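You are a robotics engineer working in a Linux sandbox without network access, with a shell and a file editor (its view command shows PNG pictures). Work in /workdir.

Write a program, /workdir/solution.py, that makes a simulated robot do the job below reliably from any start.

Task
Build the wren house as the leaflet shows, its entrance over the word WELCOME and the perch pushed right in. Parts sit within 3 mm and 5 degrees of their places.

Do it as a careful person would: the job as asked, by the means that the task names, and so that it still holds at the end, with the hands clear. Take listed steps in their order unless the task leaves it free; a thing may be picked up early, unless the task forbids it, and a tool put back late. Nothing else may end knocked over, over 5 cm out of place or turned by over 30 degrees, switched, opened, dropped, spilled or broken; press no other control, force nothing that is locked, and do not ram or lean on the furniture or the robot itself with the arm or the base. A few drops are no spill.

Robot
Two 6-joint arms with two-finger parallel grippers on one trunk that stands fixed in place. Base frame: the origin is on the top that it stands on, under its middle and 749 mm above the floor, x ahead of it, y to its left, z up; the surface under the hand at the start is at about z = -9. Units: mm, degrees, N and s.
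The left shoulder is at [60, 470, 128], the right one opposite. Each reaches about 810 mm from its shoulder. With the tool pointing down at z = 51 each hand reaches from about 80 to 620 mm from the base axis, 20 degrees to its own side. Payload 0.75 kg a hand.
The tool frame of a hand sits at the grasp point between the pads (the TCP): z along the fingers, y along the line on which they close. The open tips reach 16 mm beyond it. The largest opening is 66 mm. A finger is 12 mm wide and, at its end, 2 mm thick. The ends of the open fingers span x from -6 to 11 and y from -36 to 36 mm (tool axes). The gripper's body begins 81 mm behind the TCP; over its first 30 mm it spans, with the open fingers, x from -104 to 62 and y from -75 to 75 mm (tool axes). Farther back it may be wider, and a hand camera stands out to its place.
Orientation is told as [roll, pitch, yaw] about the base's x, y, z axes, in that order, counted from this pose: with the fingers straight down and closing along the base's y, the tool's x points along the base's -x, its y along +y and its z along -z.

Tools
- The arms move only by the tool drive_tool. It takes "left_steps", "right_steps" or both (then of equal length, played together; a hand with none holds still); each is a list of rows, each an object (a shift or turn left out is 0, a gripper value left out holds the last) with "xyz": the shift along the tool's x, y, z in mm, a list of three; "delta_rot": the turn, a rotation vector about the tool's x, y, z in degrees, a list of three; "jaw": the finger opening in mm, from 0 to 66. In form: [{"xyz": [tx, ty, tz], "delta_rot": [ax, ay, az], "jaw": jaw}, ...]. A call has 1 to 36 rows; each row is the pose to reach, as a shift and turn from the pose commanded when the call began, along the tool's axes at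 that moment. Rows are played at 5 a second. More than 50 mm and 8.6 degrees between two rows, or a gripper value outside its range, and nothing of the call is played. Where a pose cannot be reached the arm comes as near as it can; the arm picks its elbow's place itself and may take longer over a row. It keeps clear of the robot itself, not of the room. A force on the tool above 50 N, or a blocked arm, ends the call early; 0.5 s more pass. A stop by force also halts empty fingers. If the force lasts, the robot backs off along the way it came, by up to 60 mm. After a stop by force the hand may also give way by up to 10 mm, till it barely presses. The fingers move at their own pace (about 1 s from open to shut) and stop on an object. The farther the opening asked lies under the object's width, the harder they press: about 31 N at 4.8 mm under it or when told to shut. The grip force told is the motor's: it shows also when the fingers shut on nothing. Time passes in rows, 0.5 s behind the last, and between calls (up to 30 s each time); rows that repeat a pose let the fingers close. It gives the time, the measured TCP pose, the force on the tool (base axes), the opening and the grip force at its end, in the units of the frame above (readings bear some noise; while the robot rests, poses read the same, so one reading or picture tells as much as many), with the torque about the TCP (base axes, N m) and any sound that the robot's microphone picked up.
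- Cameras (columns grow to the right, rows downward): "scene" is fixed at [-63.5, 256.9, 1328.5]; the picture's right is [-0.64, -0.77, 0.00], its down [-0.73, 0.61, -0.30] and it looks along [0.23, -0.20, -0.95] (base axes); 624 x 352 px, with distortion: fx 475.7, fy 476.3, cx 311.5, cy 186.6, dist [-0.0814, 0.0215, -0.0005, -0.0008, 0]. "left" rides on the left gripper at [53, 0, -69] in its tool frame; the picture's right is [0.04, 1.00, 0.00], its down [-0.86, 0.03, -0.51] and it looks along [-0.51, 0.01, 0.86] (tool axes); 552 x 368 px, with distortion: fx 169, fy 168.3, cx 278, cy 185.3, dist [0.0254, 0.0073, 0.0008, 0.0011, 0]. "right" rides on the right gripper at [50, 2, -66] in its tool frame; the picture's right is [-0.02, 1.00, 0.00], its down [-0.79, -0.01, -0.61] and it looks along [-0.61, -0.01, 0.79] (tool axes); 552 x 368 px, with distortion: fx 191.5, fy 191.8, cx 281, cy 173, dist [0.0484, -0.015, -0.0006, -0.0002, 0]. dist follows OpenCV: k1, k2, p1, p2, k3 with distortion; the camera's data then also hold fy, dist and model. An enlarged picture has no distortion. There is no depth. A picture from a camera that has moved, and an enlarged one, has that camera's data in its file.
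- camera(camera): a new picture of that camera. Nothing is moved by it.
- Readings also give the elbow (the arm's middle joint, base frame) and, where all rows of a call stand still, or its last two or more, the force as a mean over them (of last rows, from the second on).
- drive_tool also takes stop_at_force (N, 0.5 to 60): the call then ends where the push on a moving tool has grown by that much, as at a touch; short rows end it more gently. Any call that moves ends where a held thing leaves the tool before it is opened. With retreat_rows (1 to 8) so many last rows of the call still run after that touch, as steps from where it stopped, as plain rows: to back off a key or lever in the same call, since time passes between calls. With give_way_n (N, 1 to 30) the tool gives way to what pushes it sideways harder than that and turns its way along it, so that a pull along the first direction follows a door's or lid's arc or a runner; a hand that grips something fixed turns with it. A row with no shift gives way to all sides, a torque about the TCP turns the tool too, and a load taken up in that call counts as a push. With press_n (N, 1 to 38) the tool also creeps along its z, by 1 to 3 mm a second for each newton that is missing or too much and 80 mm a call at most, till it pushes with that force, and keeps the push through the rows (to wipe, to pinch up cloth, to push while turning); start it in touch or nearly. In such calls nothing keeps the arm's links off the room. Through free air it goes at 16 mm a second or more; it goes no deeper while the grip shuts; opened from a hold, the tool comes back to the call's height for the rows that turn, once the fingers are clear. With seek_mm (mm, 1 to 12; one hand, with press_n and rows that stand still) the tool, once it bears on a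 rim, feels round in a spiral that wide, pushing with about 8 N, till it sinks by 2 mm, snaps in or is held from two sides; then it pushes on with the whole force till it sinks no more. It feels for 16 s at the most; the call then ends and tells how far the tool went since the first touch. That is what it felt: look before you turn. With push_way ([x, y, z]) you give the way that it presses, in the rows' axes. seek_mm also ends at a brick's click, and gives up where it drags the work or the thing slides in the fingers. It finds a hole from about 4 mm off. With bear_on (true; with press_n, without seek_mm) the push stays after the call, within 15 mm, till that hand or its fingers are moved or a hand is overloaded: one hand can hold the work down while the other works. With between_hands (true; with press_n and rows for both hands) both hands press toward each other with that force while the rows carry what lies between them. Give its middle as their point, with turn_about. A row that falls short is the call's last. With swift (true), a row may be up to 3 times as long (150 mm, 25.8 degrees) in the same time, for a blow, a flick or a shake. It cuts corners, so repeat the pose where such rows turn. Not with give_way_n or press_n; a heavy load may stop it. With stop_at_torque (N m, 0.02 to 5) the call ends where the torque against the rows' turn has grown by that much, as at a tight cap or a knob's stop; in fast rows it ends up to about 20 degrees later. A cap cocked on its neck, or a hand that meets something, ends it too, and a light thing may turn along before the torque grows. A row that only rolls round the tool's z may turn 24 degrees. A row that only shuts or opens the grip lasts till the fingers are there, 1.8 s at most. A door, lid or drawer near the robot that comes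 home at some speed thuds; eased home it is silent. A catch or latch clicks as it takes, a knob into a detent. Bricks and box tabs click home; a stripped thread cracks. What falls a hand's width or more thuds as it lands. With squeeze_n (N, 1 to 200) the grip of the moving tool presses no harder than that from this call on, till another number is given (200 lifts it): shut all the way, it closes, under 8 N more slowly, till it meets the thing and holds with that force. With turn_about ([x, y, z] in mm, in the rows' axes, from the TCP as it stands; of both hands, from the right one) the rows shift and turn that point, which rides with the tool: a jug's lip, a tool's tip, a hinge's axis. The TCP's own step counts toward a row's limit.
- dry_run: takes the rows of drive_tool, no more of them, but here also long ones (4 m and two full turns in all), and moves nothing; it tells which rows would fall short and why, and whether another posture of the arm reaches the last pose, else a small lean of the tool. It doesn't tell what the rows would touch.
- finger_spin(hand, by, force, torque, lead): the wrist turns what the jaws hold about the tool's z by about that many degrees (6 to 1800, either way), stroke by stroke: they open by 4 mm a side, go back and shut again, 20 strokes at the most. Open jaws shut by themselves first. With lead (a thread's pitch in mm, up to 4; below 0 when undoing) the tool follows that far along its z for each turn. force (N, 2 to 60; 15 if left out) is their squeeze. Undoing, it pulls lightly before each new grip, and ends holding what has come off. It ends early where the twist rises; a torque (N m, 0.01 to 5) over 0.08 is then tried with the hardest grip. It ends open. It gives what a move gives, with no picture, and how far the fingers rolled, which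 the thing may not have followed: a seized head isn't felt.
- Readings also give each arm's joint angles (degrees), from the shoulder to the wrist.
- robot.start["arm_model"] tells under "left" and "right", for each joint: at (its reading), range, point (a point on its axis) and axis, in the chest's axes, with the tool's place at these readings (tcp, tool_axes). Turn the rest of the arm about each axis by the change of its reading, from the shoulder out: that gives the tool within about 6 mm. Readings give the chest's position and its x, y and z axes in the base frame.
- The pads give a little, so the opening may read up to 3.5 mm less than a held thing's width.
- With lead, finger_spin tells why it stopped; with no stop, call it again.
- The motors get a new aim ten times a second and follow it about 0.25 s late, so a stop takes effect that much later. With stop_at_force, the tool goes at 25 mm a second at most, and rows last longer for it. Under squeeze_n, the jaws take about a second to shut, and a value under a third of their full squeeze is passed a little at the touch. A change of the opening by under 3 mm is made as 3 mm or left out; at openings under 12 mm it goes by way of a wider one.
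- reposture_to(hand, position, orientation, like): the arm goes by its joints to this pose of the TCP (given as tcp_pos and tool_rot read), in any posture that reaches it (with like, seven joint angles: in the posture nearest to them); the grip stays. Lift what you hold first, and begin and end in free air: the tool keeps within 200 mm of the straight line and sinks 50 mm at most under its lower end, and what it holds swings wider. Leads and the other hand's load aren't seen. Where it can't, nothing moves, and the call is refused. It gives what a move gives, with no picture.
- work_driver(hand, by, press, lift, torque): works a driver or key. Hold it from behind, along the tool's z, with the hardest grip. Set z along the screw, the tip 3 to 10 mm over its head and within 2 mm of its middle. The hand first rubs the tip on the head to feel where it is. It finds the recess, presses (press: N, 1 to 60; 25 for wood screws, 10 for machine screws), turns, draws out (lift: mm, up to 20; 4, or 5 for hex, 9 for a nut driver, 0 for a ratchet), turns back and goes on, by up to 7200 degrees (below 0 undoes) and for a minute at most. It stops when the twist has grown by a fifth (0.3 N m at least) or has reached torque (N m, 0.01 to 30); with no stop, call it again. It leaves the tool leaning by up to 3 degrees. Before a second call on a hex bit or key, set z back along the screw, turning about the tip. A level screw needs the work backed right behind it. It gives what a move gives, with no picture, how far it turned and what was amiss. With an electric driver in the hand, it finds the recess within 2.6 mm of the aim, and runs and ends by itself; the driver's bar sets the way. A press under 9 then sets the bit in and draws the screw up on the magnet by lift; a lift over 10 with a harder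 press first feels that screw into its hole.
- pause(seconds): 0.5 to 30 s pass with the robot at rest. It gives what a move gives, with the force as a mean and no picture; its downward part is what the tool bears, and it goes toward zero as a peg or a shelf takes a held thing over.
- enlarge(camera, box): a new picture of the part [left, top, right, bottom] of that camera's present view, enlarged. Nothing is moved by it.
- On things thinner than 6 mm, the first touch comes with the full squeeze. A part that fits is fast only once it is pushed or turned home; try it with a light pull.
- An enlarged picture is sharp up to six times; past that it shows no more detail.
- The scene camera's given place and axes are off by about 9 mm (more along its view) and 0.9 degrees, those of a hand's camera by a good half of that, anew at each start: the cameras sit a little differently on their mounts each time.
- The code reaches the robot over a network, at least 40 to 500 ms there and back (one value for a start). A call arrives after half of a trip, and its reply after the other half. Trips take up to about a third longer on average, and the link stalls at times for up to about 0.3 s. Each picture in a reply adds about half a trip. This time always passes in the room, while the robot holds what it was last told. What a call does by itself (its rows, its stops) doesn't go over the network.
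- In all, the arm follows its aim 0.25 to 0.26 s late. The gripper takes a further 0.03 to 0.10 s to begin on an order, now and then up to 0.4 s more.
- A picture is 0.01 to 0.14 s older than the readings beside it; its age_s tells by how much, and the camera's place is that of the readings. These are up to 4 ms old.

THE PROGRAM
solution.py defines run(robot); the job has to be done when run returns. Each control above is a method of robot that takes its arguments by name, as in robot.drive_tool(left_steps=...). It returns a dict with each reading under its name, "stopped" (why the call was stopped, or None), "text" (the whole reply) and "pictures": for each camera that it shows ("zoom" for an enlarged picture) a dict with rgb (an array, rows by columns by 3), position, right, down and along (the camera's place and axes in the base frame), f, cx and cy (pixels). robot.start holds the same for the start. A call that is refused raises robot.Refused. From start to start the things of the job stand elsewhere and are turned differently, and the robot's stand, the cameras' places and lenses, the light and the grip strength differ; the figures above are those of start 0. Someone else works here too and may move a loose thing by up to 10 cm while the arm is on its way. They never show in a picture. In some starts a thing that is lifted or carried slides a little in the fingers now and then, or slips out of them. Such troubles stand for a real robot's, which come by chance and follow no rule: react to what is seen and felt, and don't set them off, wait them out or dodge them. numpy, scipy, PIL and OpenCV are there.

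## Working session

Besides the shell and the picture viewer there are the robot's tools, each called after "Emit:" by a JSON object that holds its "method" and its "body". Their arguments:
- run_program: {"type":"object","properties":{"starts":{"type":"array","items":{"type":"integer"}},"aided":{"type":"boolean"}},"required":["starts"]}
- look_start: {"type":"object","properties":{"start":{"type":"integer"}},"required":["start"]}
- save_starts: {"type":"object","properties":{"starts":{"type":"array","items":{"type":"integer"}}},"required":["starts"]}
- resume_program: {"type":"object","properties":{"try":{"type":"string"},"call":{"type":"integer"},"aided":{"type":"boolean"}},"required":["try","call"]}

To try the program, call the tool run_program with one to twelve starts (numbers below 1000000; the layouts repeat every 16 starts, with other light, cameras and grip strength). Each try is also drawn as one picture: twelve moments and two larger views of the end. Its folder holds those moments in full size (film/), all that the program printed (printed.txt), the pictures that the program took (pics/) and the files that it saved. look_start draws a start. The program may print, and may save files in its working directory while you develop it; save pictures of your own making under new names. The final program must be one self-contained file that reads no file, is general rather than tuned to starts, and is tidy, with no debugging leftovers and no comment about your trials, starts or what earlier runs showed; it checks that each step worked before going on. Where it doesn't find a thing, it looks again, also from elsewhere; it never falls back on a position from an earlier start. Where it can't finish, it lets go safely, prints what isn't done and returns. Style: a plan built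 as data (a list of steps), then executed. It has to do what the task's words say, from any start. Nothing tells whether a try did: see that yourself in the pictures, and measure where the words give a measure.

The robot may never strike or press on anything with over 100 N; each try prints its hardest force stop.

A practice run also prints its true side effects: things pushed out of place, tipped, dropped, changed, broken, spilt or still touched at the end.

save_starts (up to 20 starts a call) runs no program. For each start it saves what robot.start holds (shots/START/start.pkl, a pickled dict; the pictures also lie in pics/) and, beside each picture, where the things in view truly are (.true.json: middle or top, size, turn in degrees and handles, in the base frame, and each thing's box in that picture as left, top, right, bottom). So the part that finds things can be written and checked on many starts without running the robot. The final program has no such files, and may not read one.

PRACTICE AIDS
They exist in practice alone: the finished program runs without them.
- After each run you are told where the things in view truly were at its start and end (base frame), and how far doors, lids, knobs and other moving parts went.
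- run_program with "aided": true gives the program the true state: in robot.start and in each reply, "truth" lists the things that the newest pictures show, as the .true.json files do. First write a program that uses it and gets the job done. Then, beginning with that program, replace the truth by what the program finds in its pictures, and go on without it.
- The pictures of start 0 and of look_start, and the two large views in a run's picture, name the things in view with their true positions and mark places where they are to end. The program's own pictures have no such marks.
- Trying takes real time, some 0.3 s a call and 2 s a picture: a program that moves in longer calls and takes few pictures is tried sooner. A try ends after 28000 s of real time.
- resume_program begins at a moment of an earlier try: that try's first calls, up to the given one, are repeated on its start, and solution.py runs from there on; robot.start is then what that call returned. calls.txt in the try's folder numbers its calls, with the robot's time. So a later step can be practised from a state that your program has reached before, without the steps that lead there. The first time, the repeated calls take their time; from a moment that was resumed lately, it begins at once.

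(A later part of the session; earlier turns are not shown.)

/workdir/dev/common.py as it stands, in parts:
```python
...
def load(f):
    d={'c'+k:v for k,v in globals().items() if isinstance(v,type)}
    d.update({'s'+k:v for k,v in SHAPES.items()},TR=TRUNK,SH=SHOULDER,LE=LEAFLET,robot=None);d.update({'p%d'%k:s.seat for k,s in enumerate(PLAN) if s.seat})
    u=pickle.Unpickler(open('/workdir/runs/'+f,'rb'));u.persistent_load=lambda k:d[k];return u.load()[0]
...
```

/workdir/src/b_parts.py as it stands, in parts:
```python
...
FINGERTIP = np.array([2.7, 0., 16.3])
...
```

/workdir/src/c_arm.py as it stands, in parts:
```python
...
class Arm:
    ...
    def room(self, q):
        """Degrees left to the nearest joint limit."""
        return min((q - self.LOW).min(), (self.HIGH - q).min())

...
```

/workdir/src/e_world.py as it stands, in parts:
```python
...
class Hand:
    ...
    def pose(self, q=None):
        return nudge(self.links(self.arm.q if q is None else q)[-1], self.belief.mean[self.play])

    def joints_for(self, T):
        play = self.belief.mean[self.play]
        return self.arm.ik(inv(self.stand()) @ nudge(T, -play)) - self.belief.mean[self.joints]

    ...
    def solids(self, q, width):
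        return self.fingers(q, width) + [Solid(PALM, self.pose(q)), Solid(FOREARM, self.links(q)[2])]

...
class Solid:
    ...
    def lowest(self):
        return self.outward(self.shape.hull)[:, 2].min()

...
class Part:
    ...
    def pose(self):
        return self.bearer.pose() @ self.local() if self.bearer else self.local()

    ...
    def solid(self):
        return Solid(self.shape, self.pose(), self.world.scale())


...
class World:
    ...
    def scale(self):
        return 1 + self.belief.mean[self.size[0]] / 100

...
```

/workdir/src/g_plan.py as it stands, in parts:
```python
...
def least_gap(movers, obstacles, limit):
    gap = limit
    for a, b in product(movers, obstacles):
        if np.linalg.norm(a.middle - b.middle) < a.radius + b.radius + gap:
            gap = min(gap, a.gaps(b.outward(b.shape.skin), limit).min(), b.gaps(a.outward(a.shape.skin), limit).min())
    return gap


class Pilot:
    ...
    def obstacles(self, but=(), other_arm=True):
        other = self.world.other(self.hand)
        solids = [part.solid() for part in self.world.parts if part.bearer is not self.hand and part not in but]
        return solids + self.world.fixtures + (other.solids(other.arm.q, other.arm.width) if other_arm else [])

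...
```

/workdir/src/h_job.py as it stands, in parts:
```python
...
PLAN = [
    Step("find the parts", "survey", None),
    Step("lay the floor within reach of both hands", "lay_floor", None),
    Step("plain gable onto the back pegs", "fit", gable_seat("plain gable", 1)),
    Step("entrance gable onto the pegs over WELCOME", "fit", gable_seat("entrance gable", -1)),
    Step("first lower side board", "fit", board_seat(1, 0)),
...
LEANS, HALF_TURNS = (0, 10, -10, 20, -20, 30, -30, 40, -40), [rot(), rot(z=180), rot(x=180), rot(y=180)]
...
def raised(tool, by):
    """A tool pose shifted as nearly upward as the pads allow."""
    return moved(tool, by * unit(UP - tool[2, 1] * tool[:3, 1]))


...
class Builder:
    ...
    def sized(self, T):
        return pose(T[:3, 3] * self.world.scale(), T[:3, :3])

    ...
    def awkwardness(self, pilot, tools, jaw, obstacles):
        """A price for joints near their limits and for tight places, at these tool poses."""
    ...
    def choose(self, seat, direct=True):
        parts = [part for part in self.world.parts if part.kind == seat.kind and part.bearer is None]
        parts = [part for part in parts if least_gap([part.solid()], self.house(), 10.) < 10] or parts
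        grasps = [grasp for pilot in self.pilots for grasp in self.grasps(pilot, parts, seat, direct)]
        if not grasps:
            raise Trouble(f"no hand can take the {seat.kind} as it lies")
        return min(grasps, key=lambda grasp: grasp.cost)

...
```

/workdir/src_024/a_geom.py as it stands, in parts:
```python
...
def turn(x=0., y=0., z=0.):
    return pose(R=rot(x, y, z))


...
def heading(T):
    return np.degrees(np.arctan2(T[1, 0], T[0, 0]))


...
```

```bash
cd /workdir && cat src/g_plan.py src/c_arm.py
```

```text
# ---------------------------------------------------------------- getting about

TRUNK = Shape(METAL, [np.vstack([ring(radius, z, 8) for z in (-20, top)]) for radius, top in ((60, 100), (35, 650))]).done()
SHOULDER = Shape(METAL, [np.vstack([ring(76, z, 12) for z in (-140, 50)])]).done()
LEAFLET = Shape(WHITE, [[(x, y, z) for x, z in ((0, 0), (125, 270), (200, 0)) for y in (-230, 230)]]).done()
RACK_HEIGHT, TRAY_HEIGHT = 22., 5.5
UP = np.array([0., 0., 1.])


def least_gap(movers, obstacles, limit):
    gap = limit
    for a, b in product(movers, obstacles):
        if np.linalg.norm(a.middle - b.middle) < a.radius + b.radius + gap:
            gap = min(gap, a.gaps(b.outward(b.shape.skin), limit).min(), b.gaps(a.outward(a.shape.skin), limit).min())
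    return gap


class Pilot:
    """Moves one hand about without touching anything, and takes its pictures."""

    MARGIN = 14.

    def __init__(self, world, hand):
        self.world, self.hand, self.arm = world, hand, hand.arm
        self.view = Picture(world.robot.start["pictures"][self.arm.side])

    def load(self):
        return [part for part in self.world.parts if part.bearer is self.hand]

    def solids(self):
        return self.hand.solids(self.arm.q, self.arm.width)

    def obstacles(self, but=(), other_arm=True):
        other = self.world.other(self.hand)
        solids = [part.solid() for part in self.world.parts if part.bearer is not self.hand and part not in but]
        return solids + self.world.fixtures + (other.solids(other.arm.q, other.arm.width) if other_arm else [])

    def clearance(self, q, obstacles):
        tool = self.hand.pose(q)
        movers = self.hand.solids(q, self.arm.width) + [Solid(p.shape, tool @ p.local(), self.world.scale()) for p in self.load()]
        lowest = min(solid.lowest() for solid in movers)
        return min(least_gap(movers, obstacles, self.MARGIN), lowest - self.world.table - RACK_HEIGHT)

    def length(self, a, b):
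        return np.linalg.norm((a - b) * (9, 9, 7, 5, 5, 2.5))

    def route(self, goal):
        """Joint positions through which the hand gets to the goal with room to spare."""
        start, obstacles, random = self.arm.q, self.obstacles(), np.random.default_rng(0)
        ends = [(q, self.clearance(q, obstacles) - 1) for q in (start, goal)]

        def free(q, margin):
            return self.clearance(q, obstacles) >= min([margin] + [gap + margin * self.length(q, end) / 110 for end, gap in ends])

        def aside(q, offset):
            return np.clip(self.arm.ik(moved(self.arm.fk(q), offset)), self.arm.LOW + 1, self.arm.HIGH - 1)

        paths = [[start, goal]]
        for up, down in product((15, 35, 60, 90, 130, 180), repeat=2):
            paths.append([start, aside(start, (0, 0, up)), aside(goal, (0, 0, down)), goal])
        for _ in range(300):
            a, b = (aside(q, (0, 0, random.uniform(10, 150))) for q in (start, goal))
            via = aside(a + (b - a) * random.uniform(0, 1, 2).repeat((5, 1)), random.normal((0, 0, 30), 70))
            paths.append([start, a, via, b, goal])
        paths.sort(key=lambda p: sum(map(self.length, p, p[1:])) + 40 * len(p))
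        for margin, path in product((self.MARGIN, 6, 2), paths):
            stops = np.vstack([np.linspace(a, b, int(self.length(a, b) / 14) + 2) for a, b in zip(path, path[1:])])
            if all(free(q, margin) for q in random.permutation(stops)):
                return path[1:]
        raise Trouble(f"the {self.arm.side} hand finds no free way")

    def joints(self, T):
        q = self.hand.joints_for(T)
        if self.arm.room(q) < -3:
            raise Trouble(f"a place is out of the {self.arm.side} hand's reach")
        return q

    def headroom(self, T):
        """The lowest place straight over T that has room to spare, or T itself if there is no way up."""
        obstacles, gaps = self.obstacles(), []
        for up in range(0, 181, 10):
            q = self.hand.joints_for(moved(T, UP * up))
            gaps.append(self.clearance(q, obstacles))
            if up and (self.arm.room(q) < 1 or gaps[-1] < min(gaps[0] - 1, 2)):
                break
            if gaps[-1] >= self.MARGIN:
                return moved(T, UP * up)
        return T

    def travel(self, T, stride=40.):
        self.slide(self.headroom(self.hand.pose()), 14)
        over = self.headroom(T)
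        self.arm.glide(self.route(self.joints(over)), stride)
        self.arm.hop(self.arm.fk(self.arm.aim))
        if over[2, 3] > T[2, 3]:
            self.slide(T)

    def slide(self, T, stride=10.):
        """Goes to T in a straight line."""
        here = self.hand.pose()
        legs = int(np.ceil((sum(apart(here, T)) - 0.3) / 25))
        if legs:
            self.arm.glide([self.joints(nudge(here, delta(here, T) * (k + 1) / legs)) for k in range(legs)], stride)

    def approach(self, T, point, back, tolerance, side=(1, 0, 0)):
        """Backs off and comes up to T, always the same way, till a point on the tool stops within the tolerance."""
        arm, at = self.arm, pose(point)
        goal, swing = arm.fk(self.joints(T)) @ at, unit(np.cross(UP, T[:3, 3] - arm.shoulder))
        away = 17 * back + swing * np.sign(swing @ (back + 0.2 * np.array(side))) * max(7 - 17 * abs(swing @ back), 0)
        weights = np.kron(np.eye(2), frame_along(back, 0).T) / np.c_[[1, 1, 3, 1.8, 1.8, 0.8]] / tolerance
        for done in range(9):
            miss = delta(arm.fk(arm.q) @ at, goal)
            off, turned = np.linalg.norm((weights @ miss).reshape(2, 3), axis=1) / (1 + 0.08 * done)
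            if max(off, turned) < 1:
                break
            aim = nudge(arm.fk(arm.aim) @ at, miss * np.repeat((0.75 if off < 2 else 1, turned > 1), 3)) @ inv(at)
            arm.hop(moved(aim, away))
            arm.hop(aim)

    def advance(self, T, point, way, tries=2):
        """Shifts the tool, without turning it, till a point on it has come as far along a way as it would at T."""
        arm, goal = self.arm, apply(self.arm.fk(self.joints(T)), point)
        for _ in range(tries):
            miss = goal - apply(arm.fk(arm.q), point)
            if miss @ way > 0.9:
                arm.hop(moved(arm.fk(arm.aim), miss))

    def press(self, T, axes, stir):
        """Goes for T although something may be in the way, then stirs by that many mm across the axes' z."""
        self.slide(T, 5)
        if stir:
            aim, angles = self.arm.fk(self.arm.aim), np.linspace(0, 4 * np.pi, 17)[1:]
            offsets = np.c_[np.cos(angles), np.sin(angles)] * np.minimum(1, 2 * np.sin(angles / 4))[:, None] @ axes[:, :2].T
            self.arm.play([self.arm.ik(moved(aim, (stir + 1.2) * offset)) for offset in offsets])

    def viewpoint(self, target, direction, distance, roll):
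        """The tool pose at which the camera sees the target along a direction, clear of the fingers."""
        sight = self.hand.lens()[:3, :3] @ unit((0, -0.32, 1))
        R = frame_along(direction, roll) @ frame_along(sight, 0).T
        return pose(target - distance * unit(direction) - R @ self.hand.lens()[:3, 3], R)

    def picture(self, points=None, box=None):
        """A new picture, enlarged to a box or to the points of interest if there are any."""
        side, size = self.arm.side, self.view.size
        if points is not None:
            uv = np.clip(self.view.project(apply(inv(self.hand.camera()), points)), 0, size)
            half = size / 2 * np.clip(((np.ptp(uv, axis=0) + 24) / size).max(), 0.2, 0.75)
            centre = np.clip((uv.min(0) + uv.max(0)) / 2, half, size - half)
            box = np.r_[centre - half, centre + half]
        if box is None:
            data = self.world.robot.camera(camera=side)["pictures"][side]
        else:
            data = self.world.robot.enlarge(camera=side, box=[int(edge) for edge in box])["pictures"]["zoom"]
        picture = Picture(data, self.hand, self.world.other(self.hand))
        self.arm.q = picture.q
        return picture


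# ---------------------------------------------------------------- arms

class Trouble(Exception):
    """A step did not go as it should."""


def hand_pose(position, roll_pitch_yaw):
    return pose(position, Rotation.from_euler("xyz", roll_pitch_yaw, degrees=True).as_matrix() @ np.diag([-1., 1., -1.]))


class Arm:
    """One arm as its motors tell it: kinematics, the last readings, and moves that allow for joint friction."""

    LOW = np.array([-170., -95., 24., -165., 14., -170.])
    HIGH = np.array([170., 66., 165., 165., 121., 170.])
    UPPER, FORE, TOOL = np.array([59.55, 0., 300.]), 300., 199.7
    WEIGHTS = [(1, 8.8, (30, 0, 200)), (2, 7.8, (0, 0, 170)), (5, 9.8, (0, 0, 80))]      # link, newtons, where
    SAG = np.array([0., 0.12, 0.112, 0.65, 0.4, 0.])            # degrees that a joint yields for each N m of weight,
    YIELD = np.array([0.85, 0.2, 0.2, 0.7, 0.5, 3.])            # and for each N m of a push
    SLACK = np.array([0.16, 0.25, 0.15, 0.12, 0.12, 0.18])      # a joint sticks till its aim is this far off,
    DRAG = np.array([0., 0.064, 0.075, 0.2, 0.35, 0.])          # and this much farther for each N m

    def __init__(self, robot, side):
        self.robot, self.side = robot, side
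        self.sign = 1 if side == "left" else -1
        self.shoulder = np.array([60., 470. * self.sign, 128.])
        self.read(robot.start)
        self.aim, self.trim = self.q, 0.
        self.told_mount = inv(self.fk(self.q)) @ Picture(robot.start["pictures"][side]).frame

    def links(self, q):
        """The frames behind each of the six joints, and the tool's."""
        frames = [pose(self.shoulder, rot(z=q[0]))]
        for step in (turn(y=q[1]), pose(self.UPPER, rot(y=q[2])), pose((0, 0, self.FORE), rot(z=q[3])),
                     turn(y=q[4]), turn(z=q[5]), shift(z=self.TOOL)):
            frames.append(frames[-1] @ step)
        return frames

    def fk(self, q):
        return self.links(q)[-1]

    def jacobian(self, q, point):
        """Shift of a point on the tool, and the tool's turn, for one degree at each joint."""
        frames = self.links(q)[:6]
        axes = np.array([T[:3, k] for T, k in zip(frames, (2, 1, 1, 2, 1, 2))])
        return np.c_[np.radians(np.cross(axes, point - np.array(frames)[:, :3, 3])), axes].T

    def ik(self, T):
        wrist = T[:3, 3] - self.TOOL * T[:3, 2] - self.shoulder
        upper, lean = np.linalg.norm(self.UPPER), np.arctan2(self.UPPER[0], self.UPPER[2])
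        bend = np.arccos(np.clip((wrist @ wrist - upper ** 2 - self.FORE ** 2) / (2 * upper * self.FORE), -1, 1))
        rise = np.arctan2(np.hypot(*wrist[:2]), wrist[2])
        rise -= np.arctan2(self.FORE * np.sin(bend), upper + self.FORE * np.cos(bend))
        q = np.degrees([np.arctan2(wrist[1], wrist[0]), rise - lean, bend + lean])
        M = (rot(z=q[0]) @ rot(y=q[1] + q[2])).T @ T[:3, :3]
        return np.r_[q, np.degrees([np.arctan2(M[1, 2], M[0, 2]), np.arccos(np.clip(M[2, 2], -1, 1)),
                                    np.arctan2(M[2, 1], -M[2, 0])])]

    def lead(self, q, way=0., push=(0, 0, 0)):
        """The aim at which joints that move this way (-1, 1, or 0 for at rest) stand at q and push with a force."""
        def torques(link, force, where):
            return np.degrees(force @ self.jacobian(q, apply(frames[link], where))[:3]) * (np.arange(6) <= link) / 1000

        frames = self.links(q)
        weight, load = sum(torques(link, (0, 0, newtons), where) for link, newtons, where in self.WEIGHTS), torques(6, push, FINGERTIP)
        return q + self.SAG * weight + self.YIELD * load + way * (self.SLACK + self.DRAG * abs(weight + load))

    def room(self, q):
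        """Degrees left to the nearest joint limit."""
        return min((q - self.LOW).min(), (self.HIGH - q).min())

    def read(self, reply):
        self.q = self.ik(hand_pose(reply[self.side + "_tcp_pos"], reply[self.side + "_tool_rot"]))
        self.width, self.posture = reply[self.side + "_gripper_width"], list(reply[self.side + "_joint angles"])
        if reply.get("stopped") or "out of reach" in reply.get("text", ""):
            self.aim = self.lead(self.q)
            raise Trouble(f"the {self.side} arm " + (reply["stopped"] or "fell short"))

    def play(self, aims, jaw=None):
        """Plays joint aims, one a row."""
        for first in range(0, len(aims), 36):
            back, batch = inv(self.fk(self.aim)), aims[first:first + 36]
            rows = [dict(xyz=T[:3, 3].tolist(), delta_rot=rotvec(T).tolist()) for T in (back @ self.fk(q) for q in batch)]
            if jaw is not None:
                rows[0]["jaw"] = float(np.clip(jaw, 0, 66))
            reply = self.robot.drive_tool(**{self.side + "_steps": rows})
            self.aim = batch[-1]
            self.read(reply)

    def hop(self, T):
        """Aims at a pose nearby outright, which lands more exactly than rows do."""
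        if self.room(self.ik(T)) < -5:
            raise Trouble(f"a place is out of the {self.side} hand's reach")
        angles = Rotation.from_matrix(T[:3, :3] @ np.diag([-1., 1., -1.])).as_euler("xyz", degrees=True)
        try:
            reply = self.robot.reposture_to(hand=self.side, position=T[:3, 3].tolist(), orientation=angles.tolist(), like=self.posture)
        except self.robot.Refused:
            self.play(self.ramp([self.aim, self.ik(T)], 5))
        else:
            self.aim = self.ik(T)
            self.read(reply)

    def ramp(self, stops, stride):
        """Joint aims through the stops that begin and end gently, with at most stride mm between two."""
        fine = np.vstack([np.linspace(a, b, 12, endpoint=False) for a, b in zip(stops, stops[1:])] + [stops[-1]])
        frames = [self.fk(q) for q in fine]
        steps = np.array([apart(A, B) for A, B in zip(frames, frames[1:])]) / (stride, min(7.5, stride / 3))
        way = np.r_[0, np.cumsum(steps.max(1) + 1e-9)]
        n = int(way[-1]) + 3
        paces = np.minimum(np.minimum((np.arange(n) + 1) / 2, (n - np.arange(n)) / 3.5), 1)
        return list(np.transpose([np.interp(np.cumsum(paces) / paces.sum() * way[-1], way, joint) for joint in fine.T]))

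    def glide(self, path, stride):
        """Goes through joint positions, aiming past each by what the friction holds back."""
        stops = [self.aim]
        for before, q in zip([self.q] + list(path), path):
            stops += [self.lead(end, np.clip((q - before) / 0.1, -1, 1)) for end in (before, q)]
        self.play(self.ramp(stops, stride))

    def lean(self, q, force, way=0.):
        """Stands at q and pushes from there with a force; each call makes up for more of what the joints are off by."""
        self.trim = self.trim + 0.35 * (q - self.q)
        self.play(self.ramp([self.aim, self.lead(q, way, force) + self.trim + 0.4 * (q - self.q)], 5))

    def relax(self, share=1.):
        """Lets up on what the arm presses, by this share."""
        self.play(self.ramp([self.aim, self.aim + share * (self.lead(self.q) - self.aim)], 12))

    def grip(self, jaw):
        self.play([self.aim] * (3 + int(abs(jaw - self.width) / 12)), jaw)
```

```bash
cd /workdir && cat dev/hook.py dev/common.py dev/ed.py
```

```text
# ======== development hook ========
import pickle,time,io,os,traceback,sys
cv2.setNumThreads(1)
np.set_printoptions(suppress=True,linewidth=200,precision=1)
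class Dev: sees=0;calls=0;t=0;b=None;seat=None;n=0;step=0;log=None;save=True
def note(*a): print(f'{Dev.calls}|{Dev.t:.0f}s',*a,file=Dev.log,flush=True)
class Rec:
    def __init__(s,robot):
        s.r=robot;s.start=robot.start;s.Refused=robot.Refused;s.f=open('rec.pkl','wb');pickle.dump(dict(robot.start),s.f)
    def __getattr__(s,name):
        def call(**kw):
            try: r=getattr(s.r,name)(**kw)
            except s.Refused as e: note('REFUSED',name,str(e)[:200]);raise
            if name=='reposture_to' and r['t']-Dev.t>4: note('slow hop',r['t']-Dev.t)
            Dev.calls+=1;Dev.last=r;Dev.t=r.get('t',Dev.t);pickle.dump((name,kw,{k:v for k,v in r.items() if k!='pictures'}),s.f);s.f.flush()
            if r.get('stopped'): note('STOPPED',r['stopped'])
            for l in r['text'].splitlines():
                if 'sound' in l.lower() or 'heard' in l.lower(): note('SOUND',l[:150])
            return r
        return call
def named():
    d={'c'+k:v for k,v in globals().items() if isinstance(v,type) and v.__module__==Builder.__module__}
    d.update({'s'+k:v for k,v in SHAPES.items()},TR=TRUNK,SH=SHOULDER,LE=LEAFLET);d.update({'p%d'%k:s.seat for k,s in enumerate(PLAN) if s.seat});return d
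def dump(b,f):
    ids={id(v):k for k,v in named().items()};ids[id(Dev.b.world.robot)]='robot'
    p=pickle.Pickler(open(f,'wb'));p.persistent_id=lambda o:ids.get(id(o));p.dump((b,Dev.calls,Dev.n))
def load(f,robot):
    d=named();d['robot']=robot;u=pickle.Unpickler(open(f,'rb'));u.persistent_load=lambda k:d[k];return u.load()
def draw_over(w,pic):
    im=pic.rgb.copy()
    for o in w.outlines([pic],w.parts):
        o.search(3)
        for u,h in zip(o.uv,o.hits()): cv2.circle(im,tuple(np.round(u*16).astype(int)),9,(0,255,255) if h>.5 else (255,0,255),-1,cv2.LINE_AA,4)
    return cv2.resize(im,(552,372))
def wrap_method(cls,name,after):
    f=getattr(cls,name,None)
    if f is None: return
    def g(*a,**k):
        r=f(*a,**k);after(r,*a,**k);return r
    setattr(cls,name,g)
def after_see(r,w,pictures,loose=(),*a,**k):
    Dev.n+=1;s='W'*(Dev.sees-1)+' '.join(f'{p.kind[:5]}={r.get(p,0):.2f}' for p in loose)
    for p in loose:
        if p.bearer is not None and Dev.seat and p.kind==Dev.seat.kind:
            s+=' lips '+' '.join(map(str,Dev.b.lips(p,Dev.seat)))+' ang '+str(rotvec(inv(Dev.b.goal(Dev.seat))@p.pose()))+' d'+str(w.belief.mean[p.slots])
        else: s+=' @'+str(np.r_[p.pose()[:3,3],heading(p.pose())])
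    note('see',Dev.n,' '.join(s.split()).replace('[ ','['))
    if len(pictures)<=2 and Dev.save:
        im=np.hstack([draw_over(w,p) for p in pictures]);cv2.putText(im,str(Dev.n),(4,16),0,.55,(255,255,0),2)
        cv2.imwrite(f'v{Dev.n:03d}.jpg',im[...,::-1],[1,92])
wrap_method(World,'track',after_see)
Picture.__getstate__=lambda s:{**{k:v for k,v in s.__dict__.items() if k not in('smooth','rgb')},'png':cv2.imencode('.png',s.rgb,[cv2.IMWRITE_PNG_COMPRESSION,1])[1]}
def _set(s,d):
    s.__dict__.update(d);s.rgb=cv2.imdecode(s.__dict__.pop('png'),1);s.smooth=cv2.GaussianBlur(s.rgb.astype(np.float32),(0,0),0.8)
Picture.__setstate__=_set
_see=World.track
def see_saved(w,pictures,*a,**k):
    if Dev.save: dump((Dev.b,pictures,a,k,Dev.seat),f's{Dev.n+1:03d}.pkl')
    Dev.sees=0;return _see(w,pictures,*a,**k)
wrap_method(World,'see',lambda *a:setattr(Dev,'sees',Dev.sees+1))
World.track=see_saved
wrap_method(Builder,'choose',lambda g,b,*a,**k:note('grasp',g.pilot.arm.side,round(g.cost,1),'jaw',round(g.jaw),'tip',apply(g.grip,FINGERTIP),'z',g.grip[:3,2],'q',g.pilot.hand.joints_for(b.goal(Dev.seat)@g.seat_twin@g.grip).round()))
wrap_method(Arm,'grip',lambda r,a,j:j==0 and note('grip',a.width))
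wrap_method(Builder,'enter',lambda r,*a:r or note('enter',r))
for _m in('set_down','reckon','refind'): wrap_method(Builder,_m,lambda r,b,p,*a,_m=_m:note('DID',_m,p.pose()[:3].ravel() if _m=='refind' else ''))
wrap_method(Builder,'let_go',lambda *a:note('letgo'))
wrap_method(Builder,'tamp',lambda r,*a:note('tamp'))
wrap_method(Pilot,'press',lambda r,*a:a[-1] and note('urge',a[-1]))
wrap_method(Arm,'lean',lambda r,a,q,f,*k:note(' lean',a.side[0],round(np.linalg.norm(f)),'off',delta(a.fk(q)@pose(FINGERTIP),a.fk(a.q)@pose(FINGERTIP)),'trim',a.trim,'F',np.round(Dev.last[a.side+'_force'])))
def run(robot):
    Dev.log=open('log.txt','w');robot=Rec(robot);first=0;t0=time.time()
    if RESUME:
        first=RESUME[1];b,Dev.calls,Dev.n=load(f'/workdir/runs/{RESUME[0]}/state{first}.pkl',robot);b.__dict__={**Builder(robot).__dict__,**b.__dict__}
    else: b=Builder(robot)
    Dev.b=b
    for k,step in list(enumerate(PLAN))[first:LAST]:
        Dev.seat=step.seat;dump(b,f'state{k}.pkl');note('STEP',k,step.title,f'real {time.time()-t0:.0f} cpu {time.process_time():.0f}')
        try: e=b.carry_out(step)
        except Exception: note(traceback.format_exc());print(traceback.format_exc()[-600:]);return
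        if e: print('FAILED step',k,e);note('FAILED',e);break
    else:
        dump(b,f'state{k+1}.pkl');note('END')
        note('OFF',' '.join('%s %.1f/%.1f'%(p.kind[:3],*apart(p.pose()@pose(p.shape.middle),b.floor.pose()@b.sized(s.place)@pose(p.shape.middle))) for s,p in b.fitted.items()))
    b.withdraw()
def _init(s,*a):
    if Dev.log: note('TROUBLE',*a)
Trouble.__init__=_init
import os
os.environ['OPENBLAS_NUM_THREADS']='1'
import pickle,glob,sys,json,time,types
sys.path.insert(0,'/workdir')
for _f in sorted(glob.glob('/workdir/src/*.py')): exec(compile(open(_f).read(),_f,'exec'))
np.set_printoptions(suppress=True,linewidth=200,precision=2)
cv2.setNumThreads(1)
def tile(ims,out,cols,scale=1):
    h=max(i.shape[0] for i in ims);w=max(i.shape[1] for i in ims);rows=-(-len(ims)//cols);M=np.zeros((rows*h,cols*w,3),np.uint8)
    for k,i in enumerate(ims):
        if i.ndim==2:i=i[...,None]
        M[k//cols*h:k//cols*h+i.shape[0],k%cols*w:k%cols*w+i.shape[1]]=i
    if scale!=1:M=cv2.resize(M,None,fx=scale,fy=scale,interpolation=cv2.INTER_AREA if scale<1 else cv2.INTER_CUBIC)
    cv2.imwrite('/workdir/pics/'+out+'.png',M[...,::-1])
def fakerobot(n): return types.SimpleNamespace(start=pickle.load(open(f'/workdir/shots/{n}/start.pkl','rb')))
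KIND={'wren house floor':'floor','entrance gable':'entrance gable','plain gable':'plain gable','side board':'board','roof slat':'slat','ridge beam':'beam','chimney pot':'pot','perch':'perch'}
def truth_parts(n):
    from lay import things
    ts=things(n%16);d={t['name']:np.array(t['size']) for t in ts}
    s=(d['wren house floor'][:2].sum()+d['roof slat'][1]+d['ridge beam'][0])/660;out=[]
    for t in ts:
        k=KIND.get(t['name'])
        if not k: continue
        R=rot(z=t['yaw'])
        if k=='perch': R=R@rot(x=-90)
        out.append((k,pose(np.array(t['centre'])-R@SHAPES[k].middle*s,R)))
    return out,s
def survey_pics(w,n,cols=(4,5),run='012'):
    L=pickle.load(open(f'/workdir/runs/{run}_start{n}/survey.pkl','rb'))
    for h in w.hands: h.arm.q=h.arm.ik(hand_pose((290,500*h.arm.sign,230),(0,0,0)))
    return [[Picture(l[c],*(w.hands if l[0]=='left' else w.hands[::-1])) for c in cols] for l in L]
def overlay(w,pic,z=1):
    im=cv2.resize(pic.rgb,None,fx=z,fy=z,interpolation=cv2.INTER_CUBIC)
    for o in w.outlines([pic],w.parts):
        o.search(4)
        for u,h in zip(o.uv,o.hits()): cv2.circle(im,tuple(np.round(((u+.5)*z-.5)*16).astype(int)),14,(0,255,255) if h>.5 else (255,0,255),-1,cv2.LINE_AA,4)
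    return im
def _set(s,d):
    s.__dict__.update(d);s.rgb=cv2.imdecode(s.__dict__.pop('png'),1);s.smooth=cv2.GaussianBlur(s.rgb.astype(np.float32),(0,0),0.8)
Picture.__setstate__=_set
def load(f):
    d={'c'+k:v for k,v in globals().items() if isinstance(v,type)}
    d.update({'s'+k:v for k,v in SHAPES.items()},TR=TRUNK,SH=SHOULDER,LE=LEAFLET,robot=None);d.update({'p%d'%k:s.seat for k,s in enumerate(PLAN) if s.seat})
    u=pickle.Unpickler(open('/workdir/runs/'+f,'rb'));u.persistent_load=lambda k:d[k];return u.load()[0]
def seeing(run,n):
    "builder,pictures,args,kwargs,seat"
    return load(f'{run}/s{n:03d}.pkl')
import glob
def sub(old,new,count=1,files=None):
    hits=[f for f in (files or sorted(glob.glob('/workdir/src/*.py'))) if old in open(f).read()]
    n=sum(open(f).read().count(old) for f in hits)
    assert n==count or (count==0 and n),(n,hits,old[:80])
    for f in hits:
        s=open(f).read();open(f,'w').write(s.replace(old,new))
def between(a,b,new,files=None):
    "replace from a (inclusive) up to b (exclusive)"
    hits=[f for f in (files or sorted(glob.glob('/workdir/src/*.py'))) if a in open(f).read()]
    assert len(hits)==1,(hits,a)
    s=open(hits[0]).read();assert s.count(a)==1,a
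    i=s.index(a);j=s.index(b,i+len(a)) if b else len(s)
    open(hits[0],'w').write(s[:i]+new+s[j:])
HOOK=['/workdir/dev/hook.py']
```

```bash
cd /workdir/dev && cat > t14.py <<'E'
from common import *
b=load('029_start14/state7.pkl');seat=PLAN[7].seat
g=b.choose(seat);p=g.part;print(p.pose(),p.solid().lowest(),b.world.table,b.world.scale())
tool=p.pose()@g.twin@g.grip
pil=g.pilot
obs=pil.obstacles([p],other_arm=False)
for up in (0,25,60):
    q=pil.hand.joints_for(raised(tool,up));print(q,pil.arm.room(q))
    S=pil.hand.solids(q,g.jaw)
    for i,o in enumerate(obs):
        for j,s in enumerate(S):
            gp=least_gap([s],[o],16)
            if gp<16: print(up,i,len(obs),o.middle,j,gp)
for f in b.world.fixtures: print(f.middle,f.T[:3,3],heading(f.T))
for lean in LEANS:
  for flip in (1,-1):
    across=flip*np.array((0,1,0));tips=b.sized(pose((0,0,27),np.c_[np.cross(across,(0,0,-1)),across,(0,0,-1)]))
    T=p.pose()@tips@turn(y=lean)@pose(-FINGERTIP)
    print(lean,flip,[pil.hand.joints_for(raised(T,u)).round() for u in (0,60)],b.awkwardness(pil,[raised(T,u) for u in (0,25,60)],31,obs))
E
python3 t14.py; ls ../runs/029_start14 | grep -v '^[sv][0-9]'
```

```text
[[  0.07  -1.    -0.   506.86]
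 [  1.     0.07   0.   -33.48]
 [ -0.    -0.     1.   -38.04]
 [  0.     0.     0.     1.  ]] -38.23337882537735 -6.422454249166874 1.0670742978897518
[ -47.41   72.24   10.88   -2.74   97.11 -130.24] -13.1203909218361
0 16 17 [609.91 -26.67 128.58] 2 14.250211181164564
[ -47.39   70.14   10.88   -2.74   99.21 -130.24] -13.1203909218361
[ -47.37   67.25   10.88   -2.75  102.1  -130.25] -13.1203909218361
[  0.   0. 315.] [0. 0. 0.] 0.0
[ 60. 470.  83.] [ 60. 470. 128.] 0.0
[  60. -470.   83.] [  60. -470.  128.] 0.0
[609.91 -26.67 128.58] [510.   -22.5   -6.42] -2.38732414637843
0 1 [array([ -47.,   72.,   11.,   -3.,   97., -130.]), array([ -47.,   67.,   11.,   -3.,  102., -130.])] inf
0 -1 [array([-48.,  72.,  11.,  -3.,  97.,  49.]), array([-48.,  67.,  11.,  -3., 102.,  49.])] inf
10 1 [array([ -45.,   72.,   11.,  -10.,   90., -128.]), array([ -45.,   67.,   11.,  -10.,   95., -129.])] inf
10 -1 [array([-50.,  73.,  11.,   4., 104.,  48.]), array([-50.,  68.,  11.,   4., 108.,  49.])] inf
-10 1 [array([ -50.,   73.,   11.,    4.,  104., -131.]), array([ -50.,   68.,   11.,    5.,  109., -131.])] inf
-10 -1 [array([-45.,  72.,  11., -10.,  90.,  51.]), array([-45.,  67.,  11., -10.,  95.,  51.])] inf
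20 1 [array([ -43.,   73.,   11.,  -18.,   84., -125.]), array([ -42.,   68.,   11.,  -18.,   89., -127.])] inf
20 -1 [array([-52.,  74.,  11.,  11., 110.,  48.]), array([-52.,  69.,  11.,  12., 115.,  49.])] inf
-20 1 [array([ -52.,   74.,   11.,   11.,  110., -131.]), array([ -52.,   69.,   11.,   12.,  115., -130.])] inf
-20 -1 [array([-43.,  73.,  11., -18.,  84.,  54.]), array([-43.,  68.,  11., -18.,  89.,  53.])] inf
30 1 [array([ -40.,   70.,   20.,  -28.,   73., -119.]), array([ -40.,   69.,   11.,  -27.,   82., -123.])] inf
30 -1 [array([-54.,  75.,  11.,  18., 117.,  49.]), array([-54.,  71.,  11.,  19., 121.,  51.])] inf
-30 1 [array([ -53.,   75.,   11.,   18.,  117., -131.]), array([ -53.,   70.,   11.,   19.,  121., -129.])] inf
-30 -1 [array([-40.,  74.,  11., -27.,  77.,  59.]), array([-40.,  69.,  11., -27.,  82.,  56.])] inf
40 1 [array([ -38.,   61.,   41.,  -41.,   59., -105.]), array([ -38.,   58.,   37.,  -39.,   65., -110.])] 557.5690483417753
40 -1 [array([-55.,  77.,  11.,  25., 122.,  51.]), array([-55.,  72.,  11.,  27., 126.,  53.])] inf
-40 1 [array([ -55.,   77.,   11.,   25.,  123., -129.]), array([ -55.,   72.,   11.,   27.,  126., -126.])] inf
-40 -1 [array([-38.,  62.,  39., -41.,  60.,  74.]), array([-38.,  59.,  34., -38.,  67.,  68.])] 502.89268702105653
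calls.txt
film
film.png
log.txt
pics
printed.txt
rec.pkl
solution.py
state0.pkl
state1.pkl
state2.pkl
state3.pkl
state4.pkl
state5.pkl
state6.pkl
state7.pkl
```

```bash
cd /workdir && cat src/f_survey.py
```

```text
# ---------------------------------------------------------------- first survey

PLAN_CORNER = np.array([60., -540., 0.])


def plan_grid(step, z):
    """Points all over the work top at one height: rows along x, columns along y."""
    x, y = np.meshgrid(np.arange(PLAN_CORNER[0], 680., step), np.arange(PLAN_CORNER[1], 540., step), indexing="ij")
    return np.stack([x, y, np.full_like(x, z)], -1)


def landmarks(picture):
    """Distinct spots of a picture, found as they look from above: places, turns, looks and rays."""
    step, camera = 1.1, picture.camera()
    grid = plan_grid(step, 10.)
    seen = apply(inv(camera), grid)
    uv = picture.project(seen)
    usable = picture.shows(seen, 6) & (picture.sample(picture.fingers(), uv) == 0)
    grey = np.log(picture.smooth + 40) @ np.float32([0.7, 0.5, -0.2])
    above = cv2.normalize(picture.sample(grey, uv), None, 0, 255, cv2.NORM_MINMAX, cv2.CV_8U)
    spots, looks = cv2.SIFT_create(1200, 4, 0.012, 8, 1.4, enable_precise_upscale=True).detectAndCompute(above, usable.astype(np.uint8))
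    places = grid[0, 0] + step * np.array([(s.pt[1], s.pt[0], 0) for s in spots]).reshape(-1, 3)
    return places, np.array([s.angle for s in spots]), looks, unit(apply(inv(camera), places))


def shared_rays(first, second):
    (places1, turns1, looks1, rays1), (places2, turns2, looks2, rays2) = first, second
    if min(len(places1), len(places2)) < 10:
        return rays1[:0], rays2[:0]
    unlike = 1 - unit(np.sqrt(looks1)) @ unit(np.sqrt(looks2)).T
    unlike[(cdist(places1, places2) > 110) | (abs(wrap(turns1[:, None] - turns2)) > 30)] = 0.2
    best, two = unlike.argmin(1), np.partition(unlike, 1, 1)
    sure = (two[:, 0] < 0.6 * two[:, 1]) & (two[:, 0] < 0.07) & (unlike.argmin(0)[best] == np.arange(len(best)))
    return rays1[sure], rays2[best[sure]]


def calibrate(belief, pictures):
    """Corrects joint readings and camera mounts so that the rays to the same spots meet."""
    marks = [landmarks(picture) for picture in pictures]
    pairs = [(i, j, *shared_rays(marks[i], marks[j])) for i, j in combinations(range(len(pictures)), 2)]
    pairs = [pair for pair in pairs if len(pair[2]) >= 5]
    prior = belief.mean.copy()
    for tolerance in np.geomspace(0.1, 0.003, 16):
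        cameras = [picture.camera() for picture in pictures]
        motions = [picture.hand.camera_motions(picture.q) for picture in pictures]
        for picture, motion in zip(pictures, motions):
            motion[:, picture.hand.play] = 0
        H, g, agreed = np.zeros_like(belief.cov), np.zeros_like(prior), 0
        for i, j, rays1, rays2 in pairs:
            d1, d2 = rays1 @ cameras[i][:3, :3].T, rays2 @ cameras[j][:3, :3].T
            m1, m2 = np.cross(cameras[i][:3, 3], d1), np.cross(cameras[j][:3, 3], d2)
            baseline = cameras[j][:3, 3] - cameras[i][:3, 3]
            lever = np.linalg.norm(np.c_[np.cross(baseline, d1), np.cross(baseline, d2)], axis=1) + 5
            miss = (d1 * m2 + d2 * m1).sum(1) / lever
            J = np.c_[np.cross(d1, d2), np.cross(d1, m2) + np.cross(m1, d2)] / lever[:, None] @ (motions[i] - motions[j])
            weight = 1 / (1 + (miss / tolerance) ** 2) ** 2 / 0.004 ** 2 / (1 + len(miss) / 15)
            H, g, agreed = H + (J.T * weight) @ J, g - J.T @ (weight * miss), agreed + (abs(miss) < tolerance).sum()
        belief.step(prior, H, g)
    belief.cov = belief.posterior(H / 3)
    return agreed


def colour_cast(pictures):
    """The shift of hue under which a camera's view of the work top looks most like the known paints."""
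    grid, hues = plan_grid(22., 5.)[2:20], []
    for picture in pictures:
        seen = apply(inv(picture.camera()), grid)
        uv = picture.project(seen)
        usable = picture.shows(seen) & (picture.sample(picture.fingers(), uv) == 0) & (np.linalg.norm(seen, axis=-1) < 420)
        hues.append(hue(picture.sample(picture.smooth, uv))[usable])
    casts = np.array(list(product(np.arange(-0.12, 0.121, 0.02), repeat=2)))
    return max(casts, key=lambda cast: np.log(paint_odds(np.vstack(hues) - cast)[:, (WOOD, TABLE)].sum(1) + 0.05).mean() - 25 * cast @ cast)


class Chart:
    """Level slices through the room that tell how much each spot looks like a paint, from all sides."""

    STEP = 2.5

    def __init__(self, pictures):
        self.pictures, self.slices = pictures, {}
        self.images = [((255 * p.likeness(p.smooth, slice(TABLE + 1)).clip(0, 1)).astype(np.uint8), p.fingers()) for p in pictures]

    def blot(self, solid):
        """Leaves out of the chart what a known thing covers."""
        self.slices = {}
        for picture, (_, covered) in zip(self.pictures, self.images):
            seen = apply(inv(picture.camera()), solid.outward(solid.shape.hull))
            if picture.shows(seen).any():
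                cv2.fillConvexPoly(covered, cv2.convexHull(picture.project(seen).astype(np.int32)), 1)

    def slice(self, z):
        """Paint shares at one height, and the weight of the views behind them."""
        z = 6 * round(z / 6)
        if z not in self.slices:
            grid = plan_grid(self.STEP, z).astype(np.float32)
            shares, total = 0., 0.
            for picture, (image, covered) in zip(self.pictures, self.images):
                seen = cv2.transform(grid, inv(picture.camera())[:3])
                uv, distance = picture.project(seen), np.linalg.norm(seen, axis=-1)
                weight = np.minimum(picture.f[0] / distance, 1) * ((picture.frame[2, 3] - z) / distance) ** 2
                weight = (weight * picture.shows(seen) * (picture.sample(covered, uv) == 0)).astype(np.float32)
                shares, total = shares + picture.sample(image, uv) * weight[..., None], total + weight
            self.slices[z] = shares / 255 / (total[..., None] + 0.05), total
        return self.slices[z]

    def contrast(self, paint, z, half, M, side):
        """How much more of a paint there is in a rectangle than round it, for each cell of a turned grid."""
        cells = np.maximum(np.rint(half / self.STEP - 0.8), 1).astype(int)
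        beside = np.rint((half * 1.06 + 5) / self.STEP).astype(int)
        turned = cv2.warpAffine(self.slice(z)[0][..., paint] ** 2, M[::-1][:, (1, 0, 2)], (side, side),
                                flags=cv2.WARP_INVERSE_MAP | cv2.INTER_LINEAR)
        ends, flanks = cv2.blur(turned, (2 * cells[1] + 1, 3)), cv2.blur(turned, (3, 2 * cells[0] + 1))
        around = [np.roll(band, k * beside[axis], axis) for axis, band in enumerate((ends, flanks)) for k in (-1, 1)]
        return cv2.blur(turned, 2 * cells[::-1] + 1) - 0.5 * np.max(around, 0) - 0.1 * sum(around)

    def guesses(self, shape, rest, scale, supports, count):
        """The likeliest poses of a shape that lies turned by rest on one of the heights."""
        points = shape.points[shape.paints == shape.paint] @ rest.T * scale
        foot = np.r_[(points.min(0) + points.max(0))[:2] / 2, points[:, 2].min()]
        points = points - foot
        top, half = points[:, 2].max(), points.max(0)[:2]
        levels = [(z, abs(points[points[:, 2] > z]).max(0)[:2]) for z in ([top - 4] if top < 80 else top * np.r_[0.62, 0.76, 0.88])]
        grid, found = plan_grid(self.STEP, 0), []
        side, (di, dj) = int(np.hypot(*grid.shape[:2])), (half / self.STEP + 2).astype(int)
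        for support, angle in product(supports, np.arange(0, 180, 4 if half.max() > 15 else 45)):
            R = rot(z=angle)
            M = np.c_[R[:2, :2], np.array(grid.shape[:2]) / 2 - R[:2, :2] @ (side / 2, side / 2)]
            score = sum(self.contrast(shape.paint, support + z, section, M, side) for z, section in levels) / len(levels)
            for _ in range(count):
                i, j = np.unravel_index(score.argmax(), score.shape)
                found.append((score[i, j], pose((*(grid[0, 0, :2] + self.STEP * M @ (i, j, 1)), support), R)))
                score[max(i - di, 0):i + di, max(j - dj, 0):j + dj] = 0
        kept = []
        for score, T in sorted(found, key=lambda f: -f[0]):
            if score > 0.1 and len(kept) < count and all((abs(apply(inv(K), T[:3, 3])[:2]) > 0.6 * half + 5).any() for _, K in kept):
                kept.append((score, T))
        return [(score, T @ pose(-foot, rest)) for score, T in kept]


def best_views(pictures, solid, count=6):
    def worth(picture):
        seen = apply(inv(picture.camera()), solid.outward(solid.shape.points[::97]))
        free = picture.shows(seen) & (picture.sample(picture.fingers(), picture.project(seen)) == 0)
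        return free.mean() * picture.f[0] / np.linalg.norm(seen, axis=1).mean()

    return sorted(pictures, key=worth)[-count:]


def backing(world, pictures, part, counts=None):
    """The share of a part's edge points (of those that count) that the pictures bear out."""
    hits = [np.zeros(20)]
    for outline in world.outlines(pictures, [part]):
        outline.search(3)
        hits.append(outline.hits(2.)[counts(outline.points) if counts else slice(None)])
    return np.concatenate(hits).mean()


def tell_apart(world, pictures, part, kinds):
    """Picks among a part's look-alikes, and the ways round that they can lie; tells by what margin."""
    solid, trials = part.solid(), []
    options = [(kind, pose(solid.middle, rot(z=angle)) @ pose(-solid.middle) @ solid.T) for kind in kinds for angle in (0, 180)]
    edges = [cKDTree(apply(T, SHAPES[kind].points * solid.scale)) for kind, T in options]

    def telling(points):
        return np.max([tree.query(part.solid().outward(points))[0] for tree in edges], 0) > 1.2

    for part.kind, T in options:
        part.put(None, T, RESTING / 3)
        trials.append(backing(world, pictures, part, telling))
    part.kind, T = options[np.argmax(trials)]
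    part.put(None, T, RESTING / 3, pose(solid.middle))
    return np.diff(sorted(trials))[-1]


def find(world, chart, kind, count, rests, heights, sigmas=RESTING):
    """Up to count poses at which a part of this kind shows and no known part lies."""
    probe, found = world.probe, []
    probe.kind = kind
    others = [part.solid() for part in world.parts]
    for rest in rests:
        for score, T in chart.guesses(probe.shape, rest, world.scale(), world.table + np.array(heights), 2 * count + 4):
            size = world.belief.mean[world.size]
            probe.put(None, T, sigmas, pose(apply(T, probe.shape.middle)))
            if not any(probe.solid().overlaps(other) for other in others):
                views = best_views(chart.pictures, probe.solid())
                world.align(views, probe)
                found.append((0.7 * backing(world, views, probe).mean() + 0.4 * score, probe.solid()))
            world.belief.mean[world.size] = size
    kept = []
    for share, solid in sorted(found, key=lambda f: -f[0]):
        if share > 0.45 and len(kept) < count and not any(solid.overlaps(other) for other in others + kept):
            kept.append(solid)
    return kept


# Kind, its look-alikes, how many there are, and how high over the work top it may lie in its rack.
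STOCK = [("slat", ["slat"], 4, (10, 16, 22)), ("floor", ["floor"], 1, (-6, 0, 6)), ("plain gable", GABLES, 2, (1, 8)),
         ("beam", ["beam"], 1, (1, 8)), ("board", ["board"], 4, (1, 8)), ("pot", ["pot"], 1, (1, 8)), ("perch", ["perch"], 1, (1, 8))]

# The ways that a part can lie, the usual one first.
RESTS = {"floor": [rot()], "slat": [rot()], "board": [rot(), rot(x=90)], "perch": [rot(x=-90), rot(x=90)],
         **dict.fromkeys((*GABLES, "beam", "pot"), [rot(), rot(x=90), rot(x=-90)])}


def take_stock(world, pictures):
    chart, again = Chart(pictures), bool(world.parts)
    for kind, alikes, count, heights in STOCK:
        missing = count - sum(part.kind in alikes for part in world.parts)
        solids = find(world, chart, kind, missing, RESTS[kind][:3 if again or kind == "perch" else 1], heights) if missing else []
        if solids and not world.parts:
            world.belief.mean[world.size] = 100 * (np.median([solid.scale for solid in solids]) - 1)
            world.table = np.median([solid.lowest() for solid in solids]) - np.median(heights)
        for solid in solids:
            part = Part(world, kind)
            part.put(None, solid.T, RESTING)
            world.parts.append(part)
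            chart.blot(solid)
    world.see(pictures)
    for _, alikes, *_ in STOCK:
        for part in world.parts:
            if part.kind in alikes and part.kind in ("floor", "perch", "plain gable", "entrance gable"):
                tell_apart(world, best_views(pictures, part.solid(), 8), part, alikes)
    world.see(pictures)


def find_again(world, pictures, part):
    world.parts.remove(part)
    chart = Chart(pictures)
    for known in world.parts:
        if known.shape.paint == part.shape.paint or known.kind != "floor":
            chart.blot(known.solid())
    solids = find(world, chart, part.kind, 1, RESTS[part.kind], (1, 7, 13, 19), FALLEN)
    world.parts.append(part)
    if solids:
        part.put(None, solids[0].T, FALLEN / 2, pose(solids[0].middle))
        world.see(pictures)
        if part.kind in ("floor", "perch", *GABLES):
            tell_apart(world, best_views(pictures, part.solid(), 8), part, [part.kind])
            part.loosen(FALLEN / 6)
            world.see(pictures)
    return bool(solids)


def free_ground(chart, floor, table):
    """For each cell of the chart, how far it is from anything but the work top and the house's floor."""
    grid = plan_grid(chart.STEP, table + 10)
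    free = (chart.slice(table + 10)[0][..., WOOD] < 0.45) & (chart.slice(table + 10)[0][..., TABLE] > 0.25)
    free |= floor.gaps(grid.reshape(-1, 3), 12).reshape(free.shape) < 10
    free = cv2.morphologyEx(free.astype(np.uint8), cv2.MORPH_CLOSE, np.ones((3, 3)))
    return chart.STEP * (cv2.distanceTransform(free, cv2.DIST_L2, 5) - cv2.distanceTransform(1 - free, cv2.DIST_L2, 5))


def leaflet(chart, floor, table):
    """The leaflet, found by the line behind the house's floor at which white begins."""
    grid = plan_grid(chart.STEP, table)
    white = cv2.blur(np.ascontiguousarray(chart.slice(table)[0][..., WHITE]), (31, 11))
    rise = (np.roll(white, -6, 0) - np.roll(white, 6, 0)) * (grid[..., 0] > floor[0] + 60)
    columns = [abs(grid[0, :, 1] - floor[1] - y).argmin() for y in (-60, 60)]
    a, b = (grid[rise[:, j].argmax(), j] for j in columns)
    angle = np.clip(np.degrees((a[0] - b[0]) / 120), -12, 12)
    return [Solid(LEAFLET, pose((a + b) / 2, rot(z=angle)))] if rise[:, columns].max(0).min() > 0.25 else []
```

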